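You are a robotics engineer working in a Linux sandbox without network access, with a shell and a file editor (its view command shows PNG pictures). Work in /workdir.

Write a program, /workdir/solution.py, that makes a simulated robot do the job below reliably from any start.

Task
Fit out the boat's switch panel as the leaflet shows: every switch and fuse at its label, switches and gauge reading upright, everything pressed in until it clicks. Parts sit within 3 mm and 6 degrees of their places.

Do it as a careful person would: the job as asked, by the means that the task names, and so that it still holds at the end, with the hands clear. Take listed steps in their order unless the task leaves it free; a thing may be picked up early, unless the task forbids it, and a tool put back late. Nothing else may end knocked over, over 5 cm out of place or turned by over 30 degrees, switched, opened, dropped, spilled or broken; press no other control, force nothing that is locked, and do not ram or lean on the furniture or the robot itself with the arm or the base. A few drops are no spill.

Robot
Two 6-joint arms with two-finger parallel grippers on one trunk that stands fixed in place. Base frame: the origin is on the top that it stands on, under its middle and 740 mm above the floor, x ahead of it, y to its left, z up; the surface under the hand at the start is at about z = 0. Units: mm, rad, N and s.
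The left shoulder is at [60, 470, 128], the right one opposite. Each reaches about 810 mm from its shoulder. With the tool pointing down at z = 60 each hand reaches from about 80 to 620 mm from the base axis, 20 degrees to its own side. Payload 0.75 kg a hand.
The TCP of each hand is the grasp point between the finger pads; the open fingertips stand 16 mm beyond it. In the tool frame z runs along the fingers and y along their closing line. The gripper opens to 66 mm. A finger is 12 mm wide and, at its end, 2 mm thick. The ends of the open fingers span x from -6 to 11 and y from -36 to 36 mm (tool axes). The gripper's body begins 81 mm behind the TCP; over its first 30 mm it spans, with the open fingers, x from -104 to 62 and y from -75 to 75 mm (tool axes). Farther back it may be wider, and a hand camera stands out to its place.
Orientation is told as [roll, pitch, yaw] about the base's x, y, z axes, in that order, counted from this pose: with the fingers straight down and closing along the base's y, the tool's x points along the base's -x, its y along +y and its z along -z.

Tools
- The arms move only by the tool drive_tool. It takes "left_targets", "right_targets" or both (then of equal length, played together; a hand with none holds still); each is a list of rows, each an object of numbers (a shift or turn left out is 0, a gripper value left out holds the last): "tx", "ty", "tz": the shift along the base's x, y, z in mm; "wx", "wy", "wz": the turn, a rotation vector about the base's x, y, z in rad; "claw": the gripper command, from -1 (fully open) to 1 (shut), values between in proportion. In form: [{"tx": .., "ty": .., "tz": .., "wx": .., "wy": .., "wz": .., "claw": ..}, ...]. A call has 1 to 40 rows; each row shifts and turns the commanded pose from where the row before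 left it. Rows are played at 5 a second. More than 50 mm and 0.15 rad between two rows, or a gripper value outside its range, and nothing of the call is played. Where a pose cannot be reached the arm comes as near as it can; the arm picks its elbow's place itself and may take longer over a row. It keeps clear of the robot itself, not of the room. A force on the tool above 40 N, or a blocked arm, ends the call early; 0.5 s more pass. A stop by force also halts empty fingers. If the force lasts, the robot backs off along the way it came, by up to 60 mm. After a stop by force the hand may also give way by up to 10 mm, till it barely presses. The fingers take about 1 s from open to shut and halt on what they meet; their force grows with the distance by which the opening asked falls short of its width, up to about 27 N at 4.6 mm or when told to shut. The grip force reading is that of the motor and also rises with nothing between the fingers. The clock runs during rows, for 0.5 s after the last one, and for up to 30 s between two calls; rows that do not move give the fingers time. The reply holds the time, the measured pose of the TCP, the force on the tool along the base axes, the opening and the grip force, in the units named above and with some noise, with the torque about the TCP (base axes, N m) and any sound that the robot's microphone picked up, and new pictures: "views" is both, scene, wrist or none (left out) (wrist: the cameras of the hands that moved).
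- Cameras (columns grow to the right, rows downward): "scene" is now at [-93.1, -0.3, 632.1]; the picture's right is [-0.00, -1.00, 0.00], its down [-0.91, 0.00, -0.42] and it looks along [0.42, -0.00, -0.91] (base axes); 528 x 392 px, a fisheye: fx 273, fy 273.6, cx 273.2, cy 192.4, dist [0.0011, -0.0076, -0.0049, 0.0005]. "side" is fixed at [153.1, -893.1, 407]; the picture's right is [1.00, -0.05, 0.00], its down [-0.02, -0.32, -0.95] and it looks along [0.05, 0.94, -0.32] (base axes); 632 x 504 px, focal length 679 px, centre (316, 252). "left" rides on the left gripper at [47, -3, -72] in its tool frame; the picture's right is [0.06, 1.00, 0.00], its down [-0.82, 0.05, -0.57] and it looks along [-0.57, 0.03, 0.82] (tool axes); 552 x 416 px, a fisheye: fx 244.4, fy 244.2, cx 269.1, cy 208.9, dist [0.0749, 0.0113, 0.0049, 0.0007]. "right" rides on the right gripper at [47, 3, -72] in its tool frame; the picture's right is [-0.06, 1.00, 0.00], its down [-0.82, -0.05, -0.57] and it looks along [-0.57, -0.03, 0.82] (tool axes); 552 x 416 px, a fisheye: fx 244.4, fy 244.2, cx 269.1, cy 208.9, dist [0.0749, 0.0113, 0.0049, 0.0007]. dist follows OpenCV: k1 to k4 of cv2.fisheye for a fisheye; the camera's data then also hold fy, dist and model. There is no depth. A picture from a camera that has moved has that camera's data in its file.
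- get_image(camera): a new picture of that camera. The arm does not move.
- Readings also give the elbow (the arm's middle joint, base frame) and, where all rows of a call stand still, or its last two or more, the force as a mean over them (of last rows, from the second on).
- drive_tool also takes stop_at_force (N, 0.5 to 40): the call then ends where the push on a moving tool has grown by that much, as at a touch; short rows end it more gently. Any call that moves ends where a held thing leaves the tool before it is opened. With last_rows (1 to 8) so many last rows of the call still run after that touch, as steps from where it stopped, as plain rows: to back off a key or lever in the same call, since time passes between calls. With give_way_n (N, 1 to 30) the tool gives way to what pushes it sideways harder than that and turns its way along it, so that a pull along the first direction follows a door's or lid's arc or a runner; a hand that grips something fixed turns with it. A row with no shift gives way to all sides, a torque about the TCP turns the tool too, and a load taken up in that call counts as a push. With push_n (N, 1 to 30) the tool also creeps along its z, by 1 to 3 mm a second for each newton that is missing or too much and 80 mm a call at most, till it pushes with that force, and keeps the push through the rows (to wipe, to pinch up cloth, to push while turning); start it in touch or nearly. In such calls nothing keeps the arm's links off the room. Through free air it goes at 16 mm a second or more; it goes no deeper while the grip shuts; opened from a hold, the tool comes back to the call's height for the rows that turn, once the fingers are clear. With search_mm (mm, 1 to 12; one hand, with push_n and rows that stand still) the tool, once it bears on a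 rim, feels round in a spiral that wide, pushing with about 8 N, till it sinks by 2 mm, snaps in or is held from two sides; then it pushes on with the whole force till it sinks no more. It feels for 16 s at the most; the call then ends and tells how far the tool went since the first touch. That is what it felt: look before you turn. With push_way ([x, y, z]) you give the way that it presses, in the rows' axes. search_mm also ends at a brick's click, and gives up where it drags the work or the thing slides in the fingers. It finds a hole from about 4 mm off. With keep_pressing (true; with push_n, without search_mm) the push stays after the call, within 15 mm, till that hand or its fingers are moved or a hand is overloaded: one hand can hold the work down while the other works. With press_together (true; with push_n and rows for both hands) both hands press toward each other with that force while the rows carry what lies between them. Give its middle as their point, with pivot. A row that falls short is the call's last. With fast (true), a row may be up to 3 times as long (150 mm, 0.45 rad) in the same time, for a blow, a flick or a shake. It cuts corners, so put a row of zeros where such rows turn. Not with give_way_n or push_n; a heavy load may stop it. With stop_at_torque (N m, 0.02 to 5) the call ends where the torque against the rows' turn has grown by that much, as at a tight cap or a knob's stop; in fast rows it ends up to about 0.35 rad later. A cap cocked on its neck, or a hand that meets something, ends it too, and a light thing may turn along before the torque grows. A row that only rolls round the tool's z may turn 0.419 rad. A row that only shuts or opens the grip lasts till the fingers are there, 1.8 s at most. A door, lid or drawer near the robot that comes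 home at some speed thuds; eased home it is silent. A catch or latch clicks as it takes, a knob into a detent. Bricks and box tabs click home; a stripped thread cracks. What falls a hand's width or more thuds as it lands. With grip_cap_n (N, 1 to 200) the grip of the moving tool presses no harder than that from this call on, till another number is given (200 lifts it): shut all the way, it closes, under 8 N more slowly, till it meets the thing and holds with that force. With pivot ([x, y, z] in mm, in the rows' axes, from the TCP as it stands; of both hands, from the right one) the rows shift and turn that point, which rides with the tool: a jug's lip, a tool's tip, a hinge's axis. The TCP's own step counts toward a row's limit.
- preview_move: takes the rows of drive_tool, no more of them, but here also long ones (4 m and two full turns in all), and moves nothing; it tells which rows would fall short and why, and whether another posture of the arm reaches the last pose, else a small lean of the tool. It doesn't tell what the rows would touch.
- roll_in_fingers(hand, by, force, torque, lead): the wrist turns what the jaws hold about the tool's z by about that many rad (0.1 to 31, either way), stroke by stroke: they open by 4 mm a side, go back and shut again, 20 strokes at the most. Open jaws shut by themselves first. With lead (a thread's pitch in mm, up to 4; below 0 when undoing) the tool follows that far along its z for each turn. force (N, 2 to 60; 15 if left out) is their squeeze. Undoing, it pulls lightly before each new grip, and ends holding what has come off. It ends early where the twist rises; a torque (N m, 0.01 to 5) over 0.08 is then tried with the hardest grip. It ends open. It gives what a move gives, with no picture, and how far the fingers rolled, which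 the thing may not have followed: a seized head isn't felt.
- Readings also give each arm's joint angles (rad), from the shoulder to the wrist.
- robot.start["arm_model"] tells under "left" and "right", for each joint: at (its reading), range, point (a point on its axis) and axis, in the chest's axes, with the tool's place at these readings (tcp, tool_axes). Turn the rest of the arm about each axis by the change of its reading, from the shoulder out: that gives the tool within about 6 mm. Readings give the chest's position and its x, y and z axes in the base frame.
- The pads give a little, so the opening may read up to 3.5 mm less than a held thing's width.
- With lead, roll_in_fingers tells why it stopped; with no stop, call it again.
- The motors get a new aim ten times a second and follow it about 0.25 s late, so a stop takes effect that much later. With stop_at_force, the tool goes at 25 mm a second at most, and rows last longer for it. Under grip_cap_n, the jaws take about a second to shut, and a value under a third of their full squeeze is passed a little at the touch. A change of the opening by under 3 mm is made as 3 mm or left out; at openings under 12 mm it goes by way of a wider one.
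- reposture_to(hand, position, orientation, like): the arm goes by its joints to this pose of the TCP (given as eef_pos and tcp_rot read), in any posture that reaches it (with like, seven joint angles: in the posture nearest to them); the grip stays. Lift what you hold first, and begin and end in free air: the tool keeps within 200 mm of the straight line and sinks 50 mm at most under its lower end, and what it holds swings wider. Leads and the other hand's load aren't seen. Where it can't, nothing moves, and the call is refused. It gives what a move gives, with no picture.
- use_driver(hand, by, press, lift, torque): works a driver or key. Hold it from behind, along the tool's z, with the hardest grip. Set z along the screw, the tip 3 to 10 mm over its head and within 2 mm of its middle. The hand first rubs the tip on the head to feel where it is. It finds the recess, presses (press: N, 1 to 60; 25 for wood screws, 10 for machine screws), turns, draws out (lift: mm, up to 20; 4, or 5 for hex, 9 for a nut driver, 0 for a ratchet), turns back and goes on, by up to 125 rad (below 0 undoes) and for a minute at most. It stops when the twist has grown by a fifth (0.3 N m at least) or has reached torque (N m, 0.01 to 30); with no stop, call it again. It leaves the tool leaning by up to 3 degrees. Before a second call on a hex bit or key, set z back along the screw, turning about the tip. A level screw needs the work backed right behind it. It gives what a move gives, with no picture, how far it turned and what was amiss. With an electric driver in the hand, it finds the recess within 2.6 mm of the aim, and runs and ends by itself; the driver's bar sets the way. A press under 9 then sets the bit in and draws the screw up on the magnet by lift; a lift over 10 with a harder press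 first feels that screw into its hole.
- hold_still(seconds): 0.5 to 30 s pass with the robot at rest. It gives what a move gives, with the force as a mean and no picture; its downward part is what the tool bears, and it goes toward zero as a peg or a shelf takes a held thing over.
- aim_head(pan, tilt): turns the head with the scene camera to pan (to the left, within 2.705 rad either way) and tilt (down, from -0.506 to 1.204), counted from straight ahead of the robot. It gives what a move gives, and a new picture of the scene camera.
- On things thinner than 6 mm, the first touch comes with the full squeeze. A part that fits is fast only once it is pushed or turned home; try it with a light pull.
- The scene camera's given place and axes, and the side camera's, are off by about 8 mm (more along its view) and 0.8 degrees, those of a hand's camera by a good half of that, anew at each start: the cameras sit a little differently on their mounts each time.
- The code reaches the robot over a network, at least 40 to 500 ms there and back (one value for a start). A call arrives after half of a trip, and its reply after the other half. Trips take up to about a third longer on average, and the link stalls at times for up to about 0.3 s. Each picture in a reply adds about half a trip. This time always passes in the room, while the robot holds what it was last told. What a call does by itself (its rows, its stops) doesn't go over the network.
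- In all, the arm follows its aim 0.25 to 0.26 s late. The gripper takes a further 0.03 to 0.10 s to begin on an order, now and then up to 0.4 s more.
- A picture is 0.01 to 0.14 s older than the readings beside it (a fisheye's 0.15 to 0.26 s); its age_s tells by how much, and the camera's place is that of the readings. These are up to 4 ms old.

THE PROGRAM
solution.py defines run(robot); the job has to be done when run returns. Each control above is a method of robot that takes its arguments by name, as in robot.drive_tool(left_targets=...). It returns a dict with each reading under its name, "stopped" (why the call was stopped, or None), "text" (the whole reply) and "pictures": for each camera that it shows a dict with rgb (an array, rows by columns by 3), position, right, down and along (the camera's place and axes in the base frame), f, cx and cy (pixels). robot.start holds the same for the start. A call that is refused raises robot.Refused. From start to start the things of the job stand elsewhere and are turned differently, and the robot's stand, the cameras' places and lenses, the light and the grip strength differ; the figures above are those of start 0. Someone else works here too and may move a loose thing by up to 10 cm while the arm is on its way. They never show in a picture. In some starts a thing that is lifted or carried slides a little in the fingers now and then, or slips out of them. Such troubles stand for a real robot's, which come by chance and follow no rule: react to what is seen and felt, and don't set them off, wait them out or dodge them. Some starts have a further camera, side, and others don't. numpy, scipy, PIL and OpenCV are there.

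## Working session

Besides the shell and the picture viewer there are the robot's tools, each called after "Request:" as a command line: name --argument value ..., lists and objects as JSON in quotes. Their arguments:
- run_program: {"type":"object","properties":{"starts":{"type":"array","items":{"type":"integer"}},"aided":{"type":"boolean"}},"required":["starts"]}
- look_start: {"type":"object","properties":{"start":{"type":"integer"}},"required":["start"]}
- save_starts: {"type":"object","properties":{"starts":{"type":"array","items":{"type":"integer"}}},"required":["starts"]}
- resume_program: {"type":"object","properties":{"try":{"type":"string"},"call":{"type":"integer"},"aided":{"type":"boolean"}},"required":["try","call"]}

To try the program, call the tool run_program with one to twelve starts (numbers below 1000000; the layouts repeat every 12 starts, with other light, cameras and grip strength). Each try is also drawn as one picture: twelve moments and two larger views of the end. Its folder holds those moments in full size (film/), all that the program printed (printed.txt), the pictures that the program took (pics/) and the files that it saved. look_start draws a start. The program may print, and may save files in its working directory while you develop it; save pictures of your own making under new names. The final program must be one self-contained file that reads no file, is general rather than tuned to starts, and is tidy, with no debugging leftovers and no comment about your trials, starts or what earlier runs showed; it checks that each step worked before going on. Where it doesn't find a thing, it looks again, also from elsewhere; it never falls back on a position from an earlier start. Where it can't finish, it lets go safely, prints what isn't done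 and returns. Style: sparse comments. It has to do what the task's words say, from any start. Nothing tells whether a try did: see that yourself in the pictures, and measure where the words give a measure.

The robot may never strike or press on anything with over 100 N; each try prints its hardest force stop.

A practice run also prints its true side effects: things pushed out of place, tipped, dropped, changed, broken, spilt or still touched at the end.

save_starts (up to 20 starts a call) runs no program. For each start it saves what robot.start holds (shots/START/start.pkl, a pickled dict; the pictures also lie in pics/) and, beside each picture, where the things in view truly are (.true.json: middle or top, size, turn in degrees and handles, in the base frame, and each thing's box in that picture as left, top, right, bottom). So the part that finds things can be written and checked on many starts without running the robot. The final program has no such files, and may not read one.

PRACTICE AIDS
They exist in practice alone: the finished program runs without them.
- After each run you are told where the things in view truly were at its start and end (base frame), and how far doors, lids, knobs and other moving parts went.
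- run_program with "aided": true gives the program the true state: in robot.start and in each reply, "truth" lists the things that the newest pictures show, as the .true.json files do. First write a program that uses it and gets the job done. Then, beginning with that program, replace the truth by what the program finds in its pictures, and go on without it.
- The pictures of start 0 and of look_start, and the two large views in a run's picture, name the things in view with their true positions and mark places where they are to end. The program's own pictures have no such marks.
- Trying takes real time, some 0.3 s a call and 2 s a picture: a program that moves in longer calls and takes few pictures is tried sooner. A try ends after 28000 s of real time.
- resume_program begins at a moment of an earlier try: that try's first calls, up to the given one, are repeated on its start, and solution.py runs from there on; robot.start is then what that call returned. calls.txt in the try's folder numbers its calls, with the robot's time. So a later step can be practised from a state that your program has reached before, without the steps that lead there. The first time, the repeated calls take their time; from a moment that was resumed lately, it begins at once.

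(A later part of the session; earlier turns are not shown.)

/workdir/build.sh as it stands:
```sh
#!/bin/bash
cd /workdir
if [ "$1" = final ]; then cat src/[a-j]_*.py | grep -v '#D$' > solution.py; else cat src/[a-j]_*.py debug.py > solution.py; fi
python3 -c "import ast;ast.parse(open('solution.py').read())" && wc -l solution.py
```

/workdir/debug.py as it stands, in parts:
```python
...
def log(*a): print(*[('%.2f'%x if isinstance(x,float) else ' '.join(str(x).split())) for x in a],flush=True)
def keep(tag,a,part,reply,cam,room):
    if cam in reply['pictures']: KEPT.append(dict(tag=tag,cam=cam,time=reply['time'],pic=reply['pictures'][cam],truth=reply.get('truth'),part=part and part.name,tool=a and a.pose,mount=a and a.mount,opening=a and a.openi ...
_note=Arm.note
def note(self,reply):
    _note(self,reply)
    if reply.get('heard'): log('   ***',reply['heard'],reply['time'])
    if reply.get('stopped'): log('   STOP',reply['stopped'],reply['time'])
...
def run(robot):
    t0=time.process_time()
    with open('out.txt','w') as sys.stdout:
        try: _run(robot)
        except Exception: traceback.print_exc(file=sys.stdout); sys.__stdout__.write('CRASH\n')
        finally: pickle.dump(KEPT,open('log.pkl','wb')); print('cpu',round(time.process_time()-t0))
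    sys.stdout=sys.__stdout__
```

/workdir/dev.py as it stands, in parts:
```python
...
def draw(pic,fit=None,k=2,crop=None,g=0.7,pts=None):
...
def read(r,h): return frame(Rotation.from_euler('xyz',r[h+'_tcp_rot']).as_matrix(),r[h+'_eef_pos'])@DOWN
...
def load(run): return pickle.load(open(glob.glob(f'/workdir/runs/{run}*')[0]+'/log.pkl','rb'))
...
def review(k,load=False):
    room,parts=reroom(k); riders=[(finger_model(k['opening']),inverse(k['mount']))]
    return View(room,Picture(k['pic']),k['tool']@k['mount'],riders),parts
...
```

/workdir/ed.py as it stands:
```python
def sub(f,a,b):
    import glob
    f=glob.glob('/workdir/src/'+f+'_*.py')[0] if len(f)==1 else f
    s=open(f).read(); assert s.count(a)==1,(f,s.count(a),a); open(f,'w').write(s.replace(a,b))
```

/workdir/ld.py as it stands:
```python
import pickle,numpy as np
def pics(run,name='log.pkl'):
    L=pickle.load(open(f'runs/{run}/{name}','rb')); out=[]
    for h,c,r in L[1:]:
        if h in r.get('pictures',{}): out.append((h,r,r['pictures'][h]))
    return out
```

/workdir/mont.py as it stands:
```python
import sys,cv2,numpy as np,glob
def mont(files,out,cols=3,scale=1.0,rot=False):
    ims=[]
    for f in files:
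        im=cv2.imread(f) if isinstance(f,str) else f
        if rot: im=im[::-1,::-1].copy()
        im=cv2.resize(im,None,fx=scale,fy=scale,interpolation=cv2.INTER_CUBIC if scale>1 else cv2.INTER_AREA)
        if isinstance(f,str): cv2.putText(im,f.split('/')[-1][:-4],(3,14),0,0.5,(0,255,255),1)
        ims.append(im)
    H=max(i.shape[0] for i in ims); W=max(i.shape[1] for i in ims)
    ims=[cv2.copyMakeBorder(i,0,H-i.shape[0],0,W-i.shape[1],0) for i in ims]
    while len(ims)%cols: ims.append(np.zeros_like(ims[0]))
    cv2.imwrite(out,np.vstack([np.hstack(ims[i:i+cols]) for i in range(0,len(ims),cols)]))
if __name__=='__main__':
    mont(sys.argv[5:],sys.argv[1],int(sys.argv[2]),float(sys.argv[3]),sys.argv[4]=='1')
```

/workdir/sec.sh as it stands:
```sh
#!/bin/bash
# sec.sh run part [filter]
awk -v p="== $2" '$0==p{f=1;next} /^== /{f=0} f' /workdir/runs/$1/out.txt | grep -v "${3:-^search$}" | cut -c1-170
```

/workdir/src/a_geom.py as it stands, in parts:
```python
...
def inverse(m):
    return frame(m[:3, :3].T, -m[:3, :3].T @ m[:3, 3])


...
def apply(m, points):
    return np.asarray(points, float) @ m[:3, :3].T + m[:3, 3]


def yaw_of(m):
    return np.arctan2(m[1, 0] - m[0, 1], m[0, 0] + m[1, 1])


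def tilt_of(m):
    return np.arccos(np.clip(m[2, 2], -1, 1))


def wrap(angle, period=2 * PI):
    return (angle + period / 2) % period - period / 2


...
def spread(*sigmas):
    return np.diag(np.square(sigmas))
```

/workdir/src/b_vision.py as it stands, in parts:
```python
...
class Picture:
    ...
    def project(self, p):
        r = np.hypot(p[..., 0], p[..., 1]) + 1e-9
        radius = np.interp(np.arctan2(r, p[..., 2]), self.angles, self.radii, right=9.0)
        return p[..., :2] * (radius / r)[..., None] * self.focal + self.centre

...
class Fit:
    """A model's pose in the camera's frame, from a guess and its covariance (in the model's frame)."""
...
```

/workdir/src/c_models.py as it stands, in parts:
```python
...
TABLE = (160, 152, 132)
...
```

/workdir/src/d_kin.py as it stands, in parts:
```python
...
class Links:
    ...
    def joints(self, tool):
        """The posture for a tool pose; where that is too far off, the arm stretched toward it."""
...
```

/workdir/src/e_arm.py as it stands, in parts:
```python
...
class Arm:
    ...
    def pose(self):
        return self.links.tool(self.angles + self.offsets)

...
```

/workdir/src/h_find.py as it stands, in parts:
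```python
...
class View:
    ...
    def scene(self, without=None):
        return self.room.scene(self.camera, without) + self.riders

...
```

```bash
cd /workdir && ./sec.sh 027_start15 "purple fuse" "^search$\|^panel\|apart"; echo; ./sec.sh 027_start15 "red fuse" "^search$\|^panel\|apart\|overview\|stand" | head -50; echo;  ./sec.sh 027_start15 "gauge" "^search$\|^panel\|apart"
```

```text
plan right 0 0.20 19.20 True
pre 0.88 [ 0.1 0.1 0. 0. -0. -0.5]
plan right 0 0.20 19.20 True
pre 0.89 [-0.2 -0.7 0. 0. 0. 0.6]
grip 3.80 4.10 [ 4.2 -4. -0.8 -0.3 -0.1 0. ]
hold q 0.80 [-0.1 0.1 0. -0. -0.1 0.2] slid 1.07 [ 0.2 0.1 0.2 -0. -2. 0.2]
hold q 0.61 [ 0.3 -0. 0.1 0.1 -0.1 -0.1] slid 1.44 [-0.8 0. 1.4 0.1 -1.2 -0.2]
 hover [ 0.4 -0.9 11.9 1.4 -0.4 -2.7] 0
 dip [ 0.1 0. 5.8 1.5 0.1 -2.8] 8
 push [ 0. 0. -4.] [ 0.2 0.1 4.5 0.4 -0.1 -0.6] 12
 push [ 0 0 -6] [ 0.2 0.1 4.5 0.3 -0.1 -0.4] 9
 push [ 0 0 -10] [ 0.1 0.1 4.5 0.1 -0. -0.2] 13
 push [ 0 0 -14] [ 0.1 0.1 4.5 0.1 -0. -0.3] 17
 push [ 6. 0. -14.] [ 1. 0.4 1.7 0.6 -0.3 -0.5] 19
 push [ -6. 0. -14.] [-3.7 0.3 0.4 -0.2 1. -0.1] 15
 push [ 0 0 -18] [-3.9 0.3 0.2 -0.2 0.9 -0.1] 27
 push [ 0. 3. -18.] [-3.7 0.5 -0.2 2.1 0.5 -1.4] 27
 push [ 0. -3. -18.] [-3.4 -0.1 -1.5 -1.8 1. 0.8] 25
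 push [ 8. 0. -18.] [-3.4 0.2 -1.8 0.8 0.3 -0.3] 34
 push [ -8. 0. -18.] [-3.7 0.1 -1.8 -0.4 0.9 0.2] 19
sits q 0.76 rate 0.90 marks 0.00 [-0. 0.3 1.8 0.1 -0.2 -0.3]
seated False False
press 8 [-1.3 0.3 1.2 -0.1 0.1 -0.1] 15
press 14 [-1.3 0.2 1.2 -0.1 0.1 -0.1] 21
press 20 [-1.3 0.4 -0.3 0.1 0.1 -0.1] 26
press 25 [-1.5 0.1 -0.4 0. 0.1 -0.1] 29
*** snap 680.90
STOP stopped in row 2 (right hand): the force on the tool passed its limit at 40 N (the readings are from after the stop); the commanded pose is now the measured one 680.
press 29 [-1.6 0. -1.4 0.1 0.2 -0.1] 1
sits q 0.93 rate 0.88 marks 0.00 [-0.2 0.1 0.6 -0.5 -0.7 0.2]
seated True True

plan right 0 0.00 19.20 True
pre 0.75 [ 0. -4.5 0. 0. -0. 2.6]
plan right 0 0.00 19.20 True
pre 0.80 [-0.3 -0. 0.1 -0. 0. -2.1]
grip 3.80 4.31 [ -1.7 1.4 -10.5 0.3 -1.6 0.7]
hold q 0.53 [ 0.4 -0.1 0. -0. -0.1 0.1] slid 1.58 [ 4.3 -0.2 1.7 -0.2 -9.5 0.3]
hold q 0.81 [-0.2 0.1 0.1 0. -0. -0.1] slid 1.26 [-1.9 0.2 6. 0.1 4.2 -0.2]
 hover [ 1.9 -0.8 31.4 -0.1 -0.3 0.2] -5
 dip [-1. -0.3 0.2 0.3 2.8 0.2] 1
 push [ 0 0 -6] [ 0.7 -0.4 -1.4 -0. -0.2 0.3] 17
 push [ 0 0 -10] [ 2.1 -0.3 -3.5 -0. -0.8 0.2] 17
sits q 0.51 rate 0.59 marks 0.00 [0.5 0. 1.9 1. 1.6 0.8]
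seated False False
press 8 [ 3.6 0.5 2.4 0.1 0.5 -0.5] 16
press 14 [ 3.3 0.3 2.3 0.2 0.2 -0.3] 23
press 20 [ 3.4 0.3 2.3 0.2 0.2 -0.3] 31
STOP stopped in row 3 (right hand): the force on the tool passed its limit at 40 N (the readings are from after the stop); the commanded pose is now the measured one 797.
press 25 [ 3.3 0.4 2.3 0.3 0.3 -0.4] 38
sits q 0.51 rate 0.84 marks 0.00 [ 0.6 -0.6 2.8 0.9 2.4 -0.6]
seated False False
plan right 0 0.10 19.20 True
pre 0.84 [-1.5 1.8 2. 8.8 4.8 5.9]
plan right 0 0.20 19.20 True
pre 0.79 [-0.3 1.4 -0.5 4.7 1.1 1.4]
grip 4.10 3.24 [-2.4 -0.2 -2.8 0.1 -0.5 0.4]
STOP stopped in row 4 (right hand): the held thing left the tool; the commanded pose is now the measured one 828.80
Trying again: the red fuse has slipped out.
search red fuse 0.00
search red fuse 0.09
search red fuse 0.00
search red fuse 0.00
search red fuse 0.00
search red fuse 0.11
search red fuse 0.00
search red fuse 0.00
search red fuse 0.00
search red fuse 0.00
search red fuse 0.00
search red fuse 0.71
Trying again: there is no grip for the red fuse.
Trying again: there is no grip for the red fuse.
Trying again: there is no grip for the red fuse.
Trying again: there is no grip for the red fuse.
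Trying again: there is no grip for the red fuse.
Trying again: there is no grip for the red fuse.
Trying again: there is no grip for the red fuse.

plan right 165 0.00 49.50 True
pre 0.79 [-1.4 -1.6 -0.1 -0. -0. 0. ]
marks 0.83 0.50
plan right 15 0.00 49.50 True
pre 0.77 [ 0.5 -0.4 -0.1 -0.1 0.1 0. ]
marks 0.85 0.00
grip 34.20 5.12 [-4.1 -3.3 -3.7 1.7 -1.8 0.8]
hold q 0.81 [ 1.4 0.6 0.7 0.5 -0.2 -0. ] slid 1.10 [ 1.1 0.5 2.2 0.6 -0.4 -0. ]
hold q 0.68 [ 0.4 0.1 0.5 0.3 -0.9 0. ] slid 1.01 [-0.5 -0.1 1.5 0.1 0.1 0. ]
 hover [-4.6 2.5 42.2 -6.6 -1.5 4.8] -2
 dip [-3.9 0.2 25.1 -8.6 -3.6 4.9] 16
 push [ 0. 2. -4.] [-1.6 2.8 23.2 -4.5 -0.6 1.5] 14
 push [ 0 0 -6] [-1.8 2.7 23. -5.2 -0. 0.7] 17
hold q 0.65 [ 0.4 -0. 0.5 0.2 -0.1 0.1] slid 1.06 [-1.7 -0.3 2.3 -0.3 2.2 0. ]
 hover [-3.5 2.6 45.8 -6.4 -0.8 -0.1] -3
 dip [-2.1 1.4 24.1 -8.4 -3.3 -0.3] 12
 push [ 0. 2. -4.] [-1.1 3.3 23.3 -4.7 -0.5 1. ] 12
 push [ 0 0 -6] [-1. 3.6 23.4 -5. -0.2 0.6] 16
hold q 0.67 [ 0. 0.1 0.5 0.2 -0.2 0. ] slid 1.03 [-3.3 -0.5 2.7 -0.7 3.8 -0.1]
 hover [-1.2 0.5 39.4 -6.5 0.1 -0.7] -3
 dip [ 1.8 -1.4 19.1 -8.5 -2.2 -0.8] 0
 push [ 0. 2. -4.] [ 2.5 -2.1 6. -6. -1.7 0.8] 0
 deep [ 1.5 -1. 1.5 -0.3 -0. -0.2] 2
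 push [ 0 0 -6] [ 1.7 -1. -0.6 -0.3 -0.3 -0.3] 10
*** snap 1224.30
 push [ 0 0 -10] [ 1.3 -0.6 -1.6 -0.2 -0.1 -0.4] 16
sits q 0.75 rate 0.83 marks 0.78 [-0.2 0. 5. 0.1 -1.1 -0. ]
seated False True
press 8 [-0.6 0.6 -4.1 2.2 -0.4 -0.2] 14
press 14 [-0.5 0.6 -4.2 2.2 -0.2 -0.3] 23
press 20 [-0.5 0.6 -4.1 2.2 -0.2 -0.3] 28
press 25 [-0.5 0.6 -4.1 2.2 -0.2 -0.3] 33
STOP stopped in row 3 (right hand): the force on the tool passed its limit at 43 N (the readings are from after the stop); the commanded pose is now the measured one 1260
press 29 [-0.8 0.6 -4.2 2.2 -0.2 -0.2] 39
sits q 0.99 rate 0.85 marks 0.86 [-0.2 -0.1 0.1 0.3 -0.3 0.5]
seated False False
plan right 225 0.00 49.50 True
pre 0.89 [ 0.2 0.1 -0.1 -0. -0. 0. ]
marks 0.84 -0.50
plan right 225 0.00 49.50 True
pre 0.87 [ 0.1 -0.2 -0.1 0. 0. -0. ]
marks 0.85 0.50
grip 34.50 0.90 [ 0.3 0. 0.6 0.1 -0.1 -0.2]
*** pop 1298.00
hold q 0.78 [-0.2 -0.2 0.2 -0.3 0.4 0. ] slid 1.01 [-0.1 -0.2 0.3 -0.2 0.4 0. ]
hold q 0.80 [ 0.1 0.1 0.1 0.2 -0.2 0. ] slid 1.03 [ 0.8 0.6 0.6 0.7 -1. -0. ]
 hover [ 0.4 -1.1 28.1 -6.1 0. -0.7] -1
 dip [ 0. -0. 18.4 -5. 0.7 -0.6] 3
 deep [ 0.1 0.2 1. 0.1 0.1 -0.2] 9
 push [ 0 0 -6] [ 0.3 -0.2 0.8 -0.1 -0.2 -0.1] 16
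*** snap 1345.60
 push [ 0 0 -10] [ 0.5 0.2 -0.1 -0. -0.1 -0.5] 18
sits q 0.84 rate 0.88 marks 0.85 [-0.2 -0.2 -0.3 0.3 -0.2 -1. ]
seated True True
```

```bash
cd /workdir && ./sec.sh 027_start16 "white switch" "^search$\|^panel" | head -14; echo; ./sec.sh 027_start16 "blue switch" "^search$\|^panel\|push\|apart" | head -70; echo; ./sec.sh 027_start16 "yellow switch" "^search$\|^panel\|push\|apart" | head -12; echo; ./sec.sh 027_start18 "gauge" "^search$\|^panel\|push\|apart"
```

```text
plan left 0 0.00 53 True
pre 0.94 [11.8 55.5 0.1 -0.1 0.2 -2.8]
marks 0.90806335 180.00
plan left 0 0.10 53 True
pre 0.66 [0.6 0.4 0.1 0. 0.1 0.2]
marks 0.88683367 0.00
plan left 0 0.10 53 True
pre 0.66 [ 0.1 -0. 0. 0.1 0.1 -0.1]
marks 0.805091 0.00
grip 37.70 0.84 [-0.3 0.1 -0.7 0.1 -0.1 0.5]
apart 7.12 -0.24 -0.52
hold q 0.55 [-0.5 -0. 0.1 -0.1 0.7 0.3] slid 1.03 [ 9.1 -0.3 1.1 -0.2 -19.8 0.4]
apart 4.81 0.24 0.44
hold q 0.58 [ 0.1 0. -0. 0.1 -0.4 -0. ] slid 1.51 [ 12.4 -0.1 0.5 -0. -24. -0.1]

plan left 270 0.00 36.20 True
pre 0.86 [ 0.4 -0.9 0.3 0. 0. -0.4]
marks 0.83705574 180.00
plan left 90 0.00 36.20 True
pre 0.82 [ 1.1 -0.1 0.2 -0.1 -0. -0. ]
marks 0.83000606 0.00
STOP stopped in row 2 (left hand): the force on the tool passed its limit at 46 N (the readings are from after the stop); the commanded pose is now the measured one 384.4
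grip 22.80 2.53 [ 0.1 -1.5 0.1 -0.3 -0.1 0.3]
hold q 0.21 [ 0.3 0.9 0.1 0.3 0. -0.6] slid 1.21 [ 0.3 2.2 1.9 8.1 -0. -1. ]
hold q 0.25 [ 0.1 0. -0. 0.1 0.1 -0.7] slid 1.10 [ 0.1 3. -0.3 7.9 0.1 -0.6]
 hover [-0. -0.4 27.2 -0.3 -0. -0.1] 0
 dip [-1. 1.2 16.5 0.9 0.5 -0. ] 0
 deep [-2.1 -0.4 1.6 -0.1 0.2 -0.2] 9
sits q 0.40 rate 0.44 marks 0.07 [ 0.3 0.4 0.6 -0.8 0.6 -0.6]
seated False False
press 8 [ 1.1 -3.3 12. -0.6 0.3 0.1] 22
press 14 [ 1. -3.3 11.9 -0.8 0.1 0.1] 22
press 20 [ 0.9 -3.3 11.8 -0.6 -0. 0.1] 27
press 25 [ 0.8 -3.3 11.7 -0.6 -0.1 0.2] 35
STOP stopped in row 2 (left hand): the force on the tool passed its limit at 41 N (the readings are from after the stop); the commanded pose is now the measured one 459.1
press 29 [ 1.1 -3.1 12.2 -0.6 -0.4 0.2] 3
sits q 0.16 rate 0.31 marks 0.45 [ 1.8 -0.3 0.4 0.7 4.4 -0.8]
seated False False
plan left 0 0.10 53 True
pre 0.47 [ 1.5 -6. 0.2 0.9 -0.1 -11.7]
marks 0.19640791 180.00
plan left 180 -0.30 44 True
pre 0.63 [-7. -2.8 -0.4 -1.3 0.2 17.3]
marks 0.24468793 180.00
plan left 0 0.10 44 True
pre 0.37 [ 5.9 -0.2 0.5 1.1 -0.2 -13.6]
marks 0.0866832 180.00
plan left 180 -0.30 44 True
pre 0.63 [-5.1 -0.8 -0.2 -1. 0.2 12.8]
marks 0.15630516 180.00
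plan left 0 0.10 44 True
pre 0.30 [ 5.7 0.6 0.5 1.2 -0.2 -15.3]
Trying again: the blue switch is not where it was.
overview 0.77
stand 0.43
search blue switch 0.79
plan right 0 0.00 53 True
pre 0.61 [-0.6 -7.1 -6.1 -0.2 1.2 7.8]
marks 0.03580087 0.00
plan right 180 0.00 53 True
pre 0.35 [ 0.3 -0.7 -4.1 0.1 1. -17. ]
marks 0.0409209 0.00
plan right 0 0.00 53 True
pre 0.65 [ 0.7 1. -1.7 -0.2 -0.2 15.8]
marks 0.14210741 0.00
plan right 180 0.00 53 True
pre 0.45 [ -1.9 -6.9 0.3 -13.1 -2.3 -16.7]
marks 0.031069716 0.00
plan right 270 0.00 36.20 True
pre 0.88 [ 2.8 -5.5 3.8 -12. -0.7 8.5]
marks 0.5501582 180.00
plan right 90 0.00 36.20 False
pre 0.90 [ 1.1 1.5 -1. 2.9 -1.5 0.2]
marks 0.6504543 0.00
grip 20.90 1.64 [ 1.3 0.5 0.4 -0. -0.1 0. ]
hold q 0.73 [-0.2 0.7 -0.3 0.3 0. 0.2] slid 1.09 [-0.1 1.7 -0.9 1.9 0.1 0.3]
pre 0.92 [-0.7 0.5 0.1 -0. 0. 0.9]
marks 0.8201761 0.00
plan right 180 0.00 53 True
pre 0.88 [0.4 0.3 0.3 0. 0. 0.4]
marks 0.75560355 0.00
plan right 180 0.00 53 True
pre 0.91 [-0.3 -0.1 -0.1 0. 0.1 -0.1]
marks 0.7802023 0.00
grip 37.70 0.97 [-0.7 -0.7 -0. 0.1 -0.6 0. ]

plan right 0 0.90 53 False
pre 0.89 [ 1.5 -1.2 0. 0. 0.2 -0.1]
marks 0.8599029 180.00
plan left 0 0.40 53 False
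pre 0.71 [ 0.3 -0.1 0.4 0. 0.1 -1.3]
marks 0.80497307 0.00
grip 42.80 7.44 [-0.4 -6.5 4.7 1.3 0.7 0.1]
Trying again: the fingers have missed the yellow switch.
overview 0.81
stand 0.45
plan left 0 0.40 53 True
pre 0.77 [ 2.4 -6.9 0.4 0.1 0.1 -0.4]

plan left 150 0.00 49.50 True
pre 0.79 [ 0.3 -0.8 -0.1 -0. -0.1 -0. ]
marks 0.83 0.00
plan left 150 0.00 49.50 True
pre 0.00 False
Trying again: the gauge is not where it was.
overview 0.58
stand 0.79
search gauge 0.94
plan left 45 0.00 49.50 True
pre 0.75 [ 1.1 2.7 -0.1 -0.1 0. 0. ]
marks 0.83 137.50
plan left 330 0.00 49.50 True
pre 0.77 [ 0.1 -0.1 -0.3 0. 0.1 -0. ]
marks 0.85 0.50
grip 34.30 0.55 [ 0.1 0.2 -0.1 0.1 -0. -0.1]
hold q 0.79 [ 0.6 -0.4 0.2 -0.2 -0.2 -0. ] slid 1.00 [ 0.6 -0.4 0.3 -0.2 -0.2 -0. ]
hold q 0.48 [-0.1 0. -0. -0. 0.1 0. ] slid 1.23 [-3.5 1.6 6.4 1. 1.6 -0. ]
 hover [-0.9 -1.3 30.3 -6.1 0.3 -0.4] -2
 dip [ 0.7 -0.4 20.3 -5.3 -0.9 -0.4] 1
 deep [ 0.3 -0.4 1.9 0. -0.2 -0.1] 3
*** snap 802.50
sits q 0.74 rate 0.86 marks 0.78 [-0.4 -0.1 4.9 -0.3 -1.2 -0. ]
seated False True
press 8 [ 0.8 1.1 -4.3 0.4 0.3 0.5] 12
press 14 [ 0.8 1.2 -4.3 0.2 0.3 0.5] 22
press 20 [ 0.9 1.2 -4.3 0.1 0.5 0.5] 29
press 25 [ 0.9 1.1 -4.3 0. 0.5 0.8] 36
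STOP stopped in row 3 (left hand): the force on the tool passed its limit at 43 N (the readings are from after the stop); the commanded pose is now the measured one 829.9
press 29 [ 0.9 1.1 -4.3 0. 0.5 0.9] 39
sits q 0.97 rate 0.85 marks 0.84 [-0.2 -0.1 -0.2 0.2 -0.4 0.5]
seated False False
plan left 210 0.00 49.50 True
pre 0.91 [-0.1 0.1 0. -0. 0. 0. ]
marks 0.83 -0.50
plan left 210 0.00 49.50 True
pre 0.87 [ 0.4 -0.2 -0. -0. 0. 0. ]
marks 0.85 0.00
grip 34.30 1.19 [-1. 0. -0.3 0.3 -0.1 -0.3]
*** pop 867.60
hold q 0.84 [ 0.9 0.5 -0.1 1.4 -2.3 -0. ] slid 1.00 [ 1.1 0.5 -0.1 1.5 -2.6 -0. ]
hold q 0.69 [ 0.2 0.1 -0.1 0.2 -0.3 0. ] slid 1.24 [ 6.9 2.9 6.2 2.5 -5.9 -0.1]
 hover [ 1.3 -1.2 30.5 -5.7 -0.4 1.1] -2
 dip [-0. -0.3 18.7 -5.2 1.1 1.3] 4
 deep [-0. 0.3 1. -0.2 0.3 0.2] 4
*** snap 898.60
sits q 0.77 rate 0.88 marks 0.84 [-0.1 -0.2 -0.1 0.2 -0.1 -0. ]
seated True True
```

```bash
cd /workdir && ./sec.sh 027_start19 "yellow switch" "^search$\|^panel\|apart" | head -34; echo; ./sec.sh 027_start19 "red fuse" "^panel\|push\|apart" | head -8; echo; ./sec.sh 027_start22 "white switch" "^search$\|^panel\|push" | head -30; echo; ./sec.sh 027_start21 "dust cap" "^search$\|^panel\|push\|apart" | head -12
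```

```text
plan left 0 -0.80 53 False
pre 0.81 [ 0.6 1.9 0.8 0. -0.1 0.2]
marks 0.83112353 180.00
plan left 180 -0.40 53 True
pre 0.84 [ 0.6 0.3 0. -0.1 0.1 0. ]
marks 0.7882941 0.00
grip 37.80 1.00 [ 1.4 -0.4 0.2 0.2 0. -0.2]
hold q 0.93 [-0.2 -0.1 -0.7 0. 0.9 -0.2] slid 1.00 [-0.4 -0. -1. 0.1 1.3 -0.2]
hold q 0.87 [-0.1 0.1 0.3 0.1 0.3 -0. ] slid 1.34 [ 0.7 -0. 0.8 0.2 -1.2 -0.1]
 hover [-0.6 -0.3 26.1 0.5 0.4 -0. ] -3
 dip [ 0.2 0.4 12.7 0.9 -0.6 -0.2] 0
 deep [-0.5 0. 2.3 0. 0.2 -0.1] 9
 push [ 0 0 -6] [ 0.1 -0.3 2.2 -0.6 -0.1 -0.5] 11
 push [ 0 0 -10] [ 0. -0.6 2.1 -0.9 -0.2 -0.2] 13
 push [ 0 0 -14] [ 0.3 -0.9 2. -1.5 -0.5 -0.4] 16
 push [ 0 0 -18] [ 0.5 -1.3 1.7 -2.2 -0.7 -0.8] 20
*** snap 605.20
 push [ 0 0 -22] [ 0.8 -1.5 0.2 -2.7 -1. -1. ] 22
sits q 1.00 rate 0.88 marks 0.79 [0.1 0.1 3.2 0. 0.4 0.1]
seated False True
Trying again: the yellow switch cannot be pressed.
overview 0.79
stand 0.51
plan right 0 0.00 53 True
pre 0.68 [-1. -0.9 -0.1 0. 0. -0. ]
marks 0.86876124 0.00
plan right 0 0.00 53 True
pre 0.64 [-0.2 0.3 -0.4 0. 0. 0.2]
marks 0.7009354 0.00
grip 37.80 1.74 [-0.2 0.3 1.3 0.2 -0.5 -0. ]
*** pop 668.10
hold q 0.44 [ 0.5 0.2 -0.5 0.2 -0.1 -0.2] slid 1.30 [ 1.2 -0.4 -2.9 0. 0.2 -0.2]
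hold q 0.66 [ 0.1 0.3 -0.7 0.2 0. -0.3] slid 1.05 [ 0.6 -0.3 -2.3 0. 0.4 -0.1]
 hover [-0.6 0.3 25.2 0.1 0.1 0.4] 0

Trying again: there is no grip for the red fuse.
overview 0.81
stand 0.68
search
search
Trying again: there is no grip for the red fuse.
overview 0.81
stand 0.67

plan left 180 0.00 53 True
pre 0.79 [ 1.1 -0.1 0.2 -0.1 -0. -1.2]
marks 0.88319814 180.00
plan left 0 0.00 53 True
pre 0.74 [-0.4 -0.2 0.2 0. 0. -0.1]
marks 0.8384623 0.00
grip 37.70 0.91 [ 1. 0.7 0.7 0. -0.1 0.2]
apart 3.11 -0.35 -0.54
hold q 0.67 [ 0.1 -0.1 -0. 0. 0.5 0.2] slid 1.14 [ 8.2 -0.3 1.8 -0.2 -17.7 0.1]
apart 6.49 0.11 0.43
hold q 0.40 [ 0. -0. -0.3 -0. -2.5 -0.1] slid 1.92 [ 8.6 -0.1 -2.9 -0.1 -18.6 -0.2]
 hover [ 0.3 0. 24.3 0.1 0.1 0.2] 2
 dip [ 0.3 -0.3 19.6 -0.1 0.4 0.3] 5
apart 0.56 0.45 0.46
hold q 0.95 [-0.2 0. -0.7 0. 0.1 0.1] slid 0.98 [-1. 0.2 -1.2 0.1 1.9 0.2]
 hover [ 2. -0.1 28.2 0.7 -0. 0.1] 2
 dip [ 0.8 0.1 18.1 0.5 1. 0.1] 5
apart 0.68 0.50 0.52
hold q 0.92 [ 0. -0.1 -0.8 0. -0. 0.2] slid 1.00 [-0.4 -0.1 -1.9 0.1 0.9 0.1]
Trying again: the white switch sits askew in the fingers.
pre 0.68 [ 8.6 0.3 12.7 129.7 -2.3 -124.7]
marks 0.00 0.00
overview 0.84
stand 0.63
Trying again: there is no grip for the white switch.
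overview 0.84
stand 0.61
Trying again: there is no grip for the white switch.
overview 0.83
stand 0.60

plan left 285 0.00 27.30 True
pre 0.92 [-0.2 -0.5 -0.2 0. 0. -0. ]
plan left 285 0.00 27.30 True
pre 0.93 [ 0.3 -0.1 -0.2 0. 0. -0. ]
grip 0.00 0.57 [-0.2 0.1 -0.2 -0.1 -0.2 0.3]
Trying again: the fingers have missed the dust cap.
overview 0.61
stand 0.71
search dust cap 0.78
plan left 240 -0.10 27.30 True
pre 0.92 [ 0.9 2.7 -0.1 0. -0. 0. ]
plan left 315 -0.10 27.30 True
```

```bash
cd /workdir && export OMP_NUM_THREADS=1 && cat > g7.py <<'EOF'
from dev import *
# g7.py run:part:tag:index ...
out=[]
for a in sys.argv[1:]:
    run,name,tag,idx=a.split(':'); K=[k for k in load(run) if k['tag']==tag and (k['part'] or '').startswith(name)]
    for i in map(int,idx.split(',')):
        k=K[i]; v,parts=review(k); p=parts[k['part']]; pic=v.picture
        X=k['tool']@k['hold'] if tag in('held',) else p.pose
        if X is None: X=k['panel']@p.seat
        g=inverse(v.camera)@X
        f=Fit(pic,p.solids,g,spread(*[.001]*3,*[1e-5]*3),v.scene(p),v.up,TABLE,reaches=(3,))
        c=pic.project(apply(g,p.centre)); w=int(max(p.size.max(),30)*1.0*244/np.linalg.norm(apply(g,p.centre))+16); out.append(cv2.resize(draw(pic,f,3,(*c,w),0.6),(400,400)))
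        cv2.putText(out[-1],'%s %s %d'%(run[-2:],tag,i),(3,14),0,0.5,(0,255,255),1)
mont(out,'v/a.png',3 if len(out)<10 else 4)
EOF
python3 g7.py 027_start22:white:held:0,1,2 027_start20:white:held:0,1,2 027_start14:orange:pre:0 027_start16:blue\ s:pre:1 027_start16:blue\ s:held:0,1 027_start18:gauge:sits:0 027_start15:gauge:sits:0
```

```text
(no output)
```

View /workdir/v/a.png

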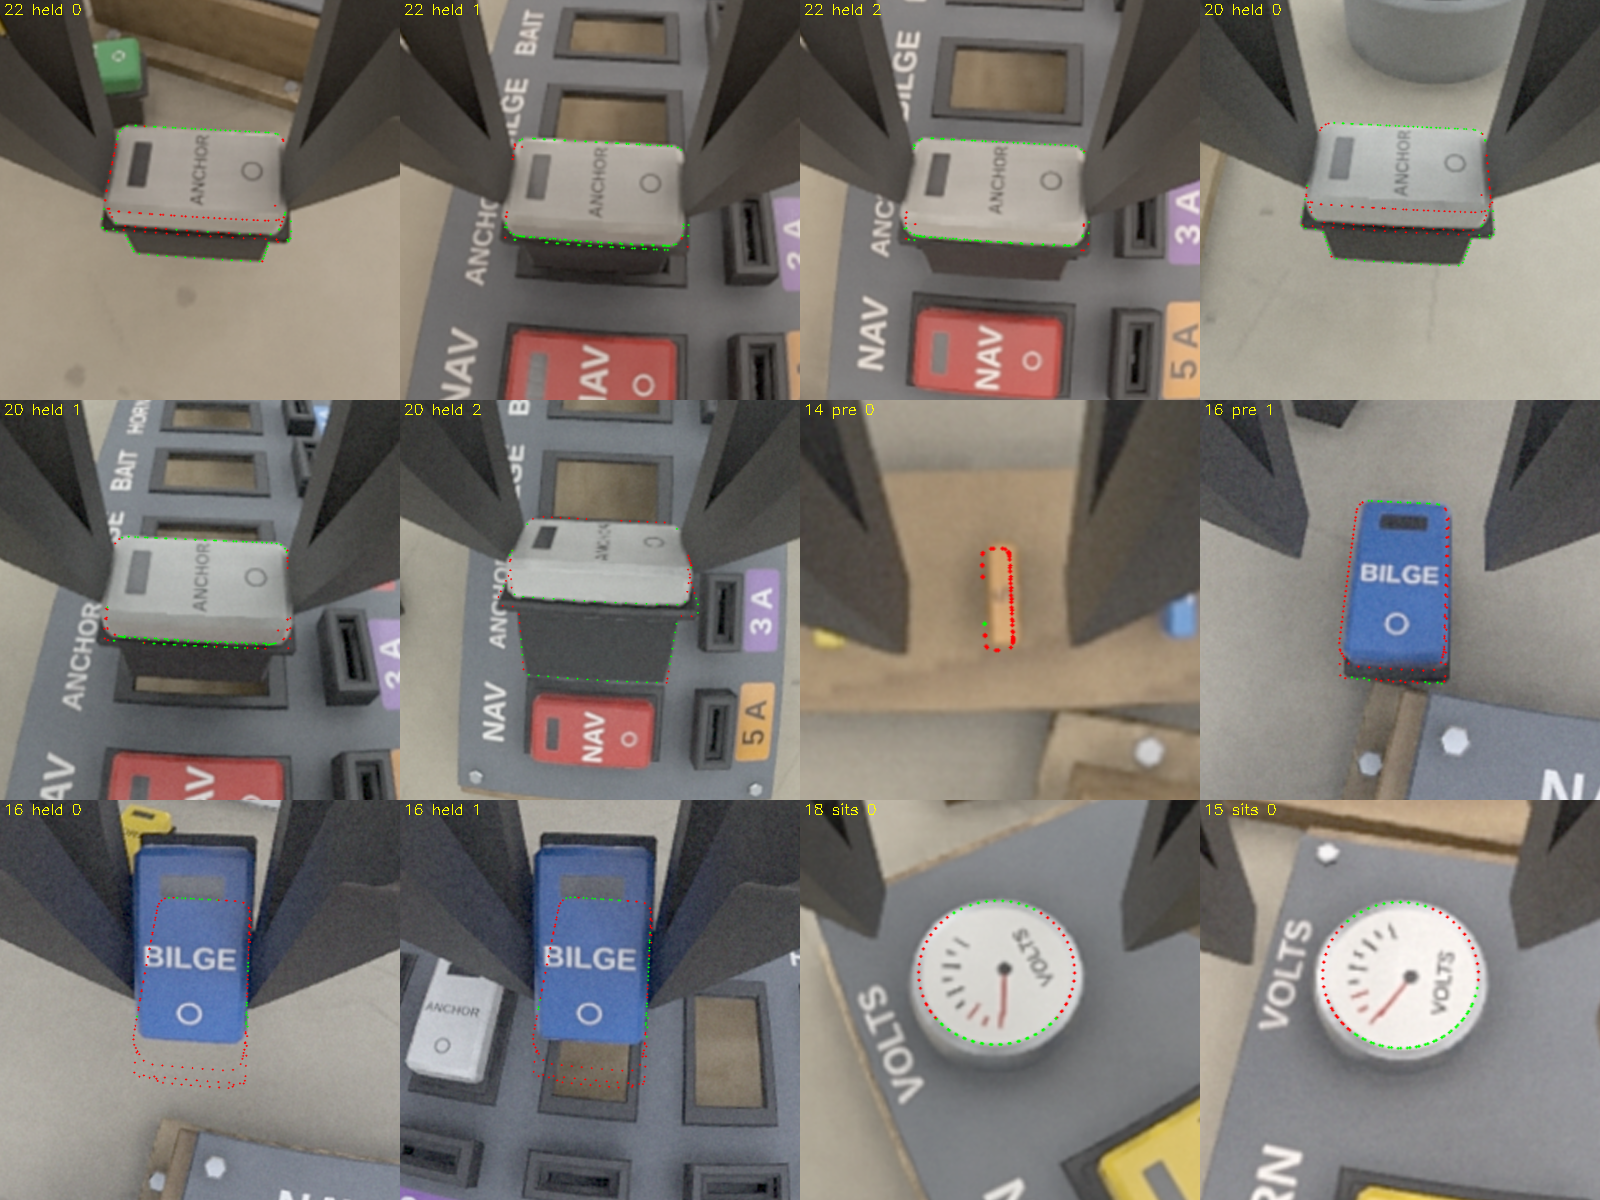

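```bash
cd /workdir && export OMP_NUM_THREADS=1 && python3 - <<'EOF'
from dev import *
K=load('025'); k=[k for k in K if k['tag']=='held'][1]
print([t for t in k['truth'] if 'red r' in t['name']])
import re
for d in sorted(glob.glob('runs/02[67]*')):
    name=None; n=0; L=open(d+'/out.txt').read().split('\n')
    for i,l in enumerate(L):
        if l.startswith('== '): name=l[3:]
        if l.startswith('grip'): n=0
        if l.strip().startswith('apart'):
            n+=1
            if float(l.split()[1])>2.2 and 'white' not in name: print(d[-2:],name,n,l,L[i+1])
EOF
```

```text
[{'name': 'red rocker switch', 'centre': [226.0, 71.0, 74.0], 'size': [24.0, 44.0, 35.0], 'yaw': -90.0, 'tilt': 0, 'foot_top_z': [57.0, 92.0]}]
13 yellow switch 1 apart 2.76 0.58 0.59 hold q 0.72 [ 1.2 0.1 0.4 -0.1 0.6 -0.1] slid 0.97 [ 1.3 0.1 0.2 -0. 0.8 -0.1]
14 yellow switch 2 apart 3.10 0.76 0.67 hold q 0.74 [-0.4 -0.3 0.2 0. 0.4 -0.1] slid 1.08 [ 5.1 -0.4 1. -0.1 -11. 0.1]
14 gauge 1 apart 2.43 -0.00 -0.01 hold q 0.93 [-1.1 -0.1 0.7 0.1 0.1 0. ] slid 1.00 [-1. -0.1 1. 0.1 0.1 0. ]
15 blue switch 1 apart 3.01 0.68 0.68 hold q 0.73 [ 1.6 0.1 0.1 -0. -0.2 0.2] slid 1.00 [ 1.6 0.1 0.1 -0. -0.1 0.2]
15 green switch 2 apart 3.32 0.47 0.52 hold q 0.61 [ 0. 0. -0.2 -0. 0.3 0.3] slid 1.02 [ 7.8 0.2 1.3 0. -16.8 0.2]
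15 red fuse 1 apart 3.26 0.10 0.38 hold q 0.53 [ 0.4 -0.1 0. -0. -0.1 0.1] slid 1.58 [ 4.3 -0.2 1.7 -0.2 -9.5 0.3]
15 yellow fuse 1 apart 3.53 0.34 0.60 hold q 0.47 [ 0.6 0. 0. -0. -0. -0. ] slid 1.80 [ 2.4 0. 2.2 -0. -1.6 0.3]
15 gauge 1 apart 3.33 0.00 -0.02 hold q 0.81 [ 1.4 0.6 0.7 0.5 -0.2 -0. ] slid 1.10 [ 1.1 0.5 2.2 0.6 -0.4 -0. ]
15 outlet 1 apart 3.79 0.62 0.58 hold q 0.56 [ 0.2 2.3 0.5 1.2 -0.3 -0.1] slid 1.32 [ 0.2 2. 2.1 1.1 -0.3 -0. ]
15 outlet 2 apart 2.93 -0.08 -0.04 hold q 0.65 [ 0.2 0.6 0.5 0.1 -0.2 0. ] slid 1.18 [-0.3 -3.8 2.8 -6.5 0.4 0.1]
16 blue switch 2 apart 5.03 0.61 0.71 hold q 0.26 [ 0.7 -0.1 -0.1 0. 0.6 0.1] slid 1.59 [ 5.2 -0.2 -3.4 -0.1 -10.4 -0.2]
16 blue switch 3 apart 4.21 0.64 0.82 hold q 0.62 [-0.6 0.2 0.2 0.1 0.6 -0.1] slid 1.15 [-7. 0.1 -0. 0. 13.1 -0.1]
16 blue switch 4 apart 4.75 0.62 0.82 hold q 0.61 [-0.5 0.1 0.2 0.1 0.5 0. ] slid 1.22 [-7.6 0. 0.4 -0. 15. -0. ]
16 blue switch 5 apart 5.19 0.60 0.83 hold q 0.59 [-0.3 0.1 0.1 0.1 0.2 -0. ] slid 1.15 [-8. -0.1 0.7 -0.1 16.2 -0.1]
16 blue switch 6 apart 5.69 0.58 0.81 hold q 0.56 [-0.3 -0.1 0.1 -0. 0.2 -0.1] slid 1.19 [-8.4 -0.1 1.9 -0.1 18.7 -0.2]
16 blue switch 7 apart 5.56 0.59 0.81 hold q 0.52 [-0. -0. -0.1 0. -0.1 -0.1] slid 1.29 [-8.2 -0. 1.8 -0.1 18.7 -0.1]
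16 blue switch 8 apart 5.57 0.57 0.82 hold q 0.55 [ 0. 0.2 -0. 0.2 -0.4 0.1] slid 1.12 [-8.1 -0.1 1.9 -0.1 18.5 0.2]
16 yellow switch 1 apart 4.53 0.57 0.59 hold q 0.70 [ 1.4 0. 1. 0.1 -0.5 0.1] slid 1.06 [ 1. -0. 1.2 0.1 1.8 0.1]
16 yellow switch 2 apart 3.49 0.24 0.34 hold q 0.44 [-1.2 0.2 -0.7 0.1 0.1 0.1] slid 1.50 [ 0.2 0. -3.2 0. 1.2 0.2]
16 dust cap 1 apart 5.43 0.60 0.85 hold q 0.21 [ 0.2 0.8 0.1 0.2 -0.1 -0. ] slid 4.59 [ 2. 3.3 2.2 5.4 -2.4 0.1]
18 green switch 2 apart 3.29 0.56 0.61 hold q 0.57 [-0. 0. -0.2 -0.1 0.6 0.4] slid 1.01 [ 8.2 0.2 1.5 0.1 -17.5 0.4]
18 gauge 2 apart 2.44 0.62 0.56 hold q 0.48 [-0.1 0. -0. -0. 0.1 0. ] slid 1.23 [-3.5 1.6 6.4 1. 1.6 -0. ]
18 gauge 2 apart 4.13 0.70 0.67 hold q 0.69 [ 0.2 0.1 -0.1 0.2 -0.3 0. ] slid 1.24 [ 6.9 2.9 6.2 2.5 -5.9 -0.1]
19 blue switch 2 apart 3.40 0.77 0.64 hold q 0.58 [ 0.1 -0.2 -0.2 -0. -0.6 0.4] slid 1.02 [ 5.1 -0.2 1.1 0.1 -10.9 0.2]
20 green switch 2 apart 3.13 0.45 0.49 hold q 0.67 [ 0. 0. -0.3 0. 0.3 -0. ] slid 1.03 [ 7. -0.1 1.4 -0. -15.7 0. ]
21 red switch 2 apart 4.59 0.57 0.67 hold q 0.75 [ 0.1 -0.1 -0.3 0. 0. -0.1] slid 1.05 [ 7.3 0.2 0.7 -0. -15.5 -0. ]
22 blue switch 2 apart 2.96 0.56 0.49 hold q 0.69 [-0. 0.1 -0.4 0.1 0.5 -0.3] slid 1.13 [-5.1 0. 1.5 0.2 10.2 -0.3]
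22 gauge 1 apart 3.27 0.05 0.05 hold q 1.00 [-1.3 1. 0.8 0.4 0.1 0. ] slid 1.01 [-1.2 0.9 1. 0.4 0.1 0. ]
23 gauge 2 apart 2.39 0.68 0.64 hold q 0.90 [0. 0.1 0. 0.1 0. 0. ] slid 1.05 [ 4.3 -1.2 2. -1.4 -5.4 0. ]
```

```bash
cd /workdir && python3 - <<'EOF'
from ed import sub
sub('debug.py','''    if reply.get('heard')''','''    st=[f.name for f in traceback.extract_stack(limit=7)[:-2]]
    TRACE.append(dict(time=reply['time'],hand=self.hand,by=st,aim=self.links.joints(self.aim) if hasattr(self,'aim') else None,q=self.angles,lags=self.lags.copy(),force=self.force,opening=self.opening,pose=self.pose,stopped=reply.get('stopped')))
    if reply.get('heard')''')
sub('debug.py','KEPT=[]','KEPT=[]; TRACE=[]')
sub('debug.py',"finally: pickle.dump(KEPT,open('log.pkl','wb'));","finally: pickle.dump(KEPT,open('log.pkl','wb')); pickle.dump(TRACE,open('trace.pkl','wb'));")
sub('debug.py',"def keep(tag,a,part,reply,cam,room):\n","""def keep(tag,a,part,reply,cam,room):
    if tag in('held','pre','sits') and reply.get('truth'):
        X=a.pose@a.hold if tag=='held' else part.pose
        for t in reply['truth']:
            if X is not None and t['name'].replace('rocker ','').endswith(part.name): log('   TRUE',tag,t['centre']-apply(X,part.centre),'tilt',t['tilt'],round(np.degrees(tilt_of(X))),'yaw',round(wrap(t['yaw']-np.degrees(yaw_of(X)),180)))
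""")
EOF
./build.sh
```

```text
1771 solution.py
```

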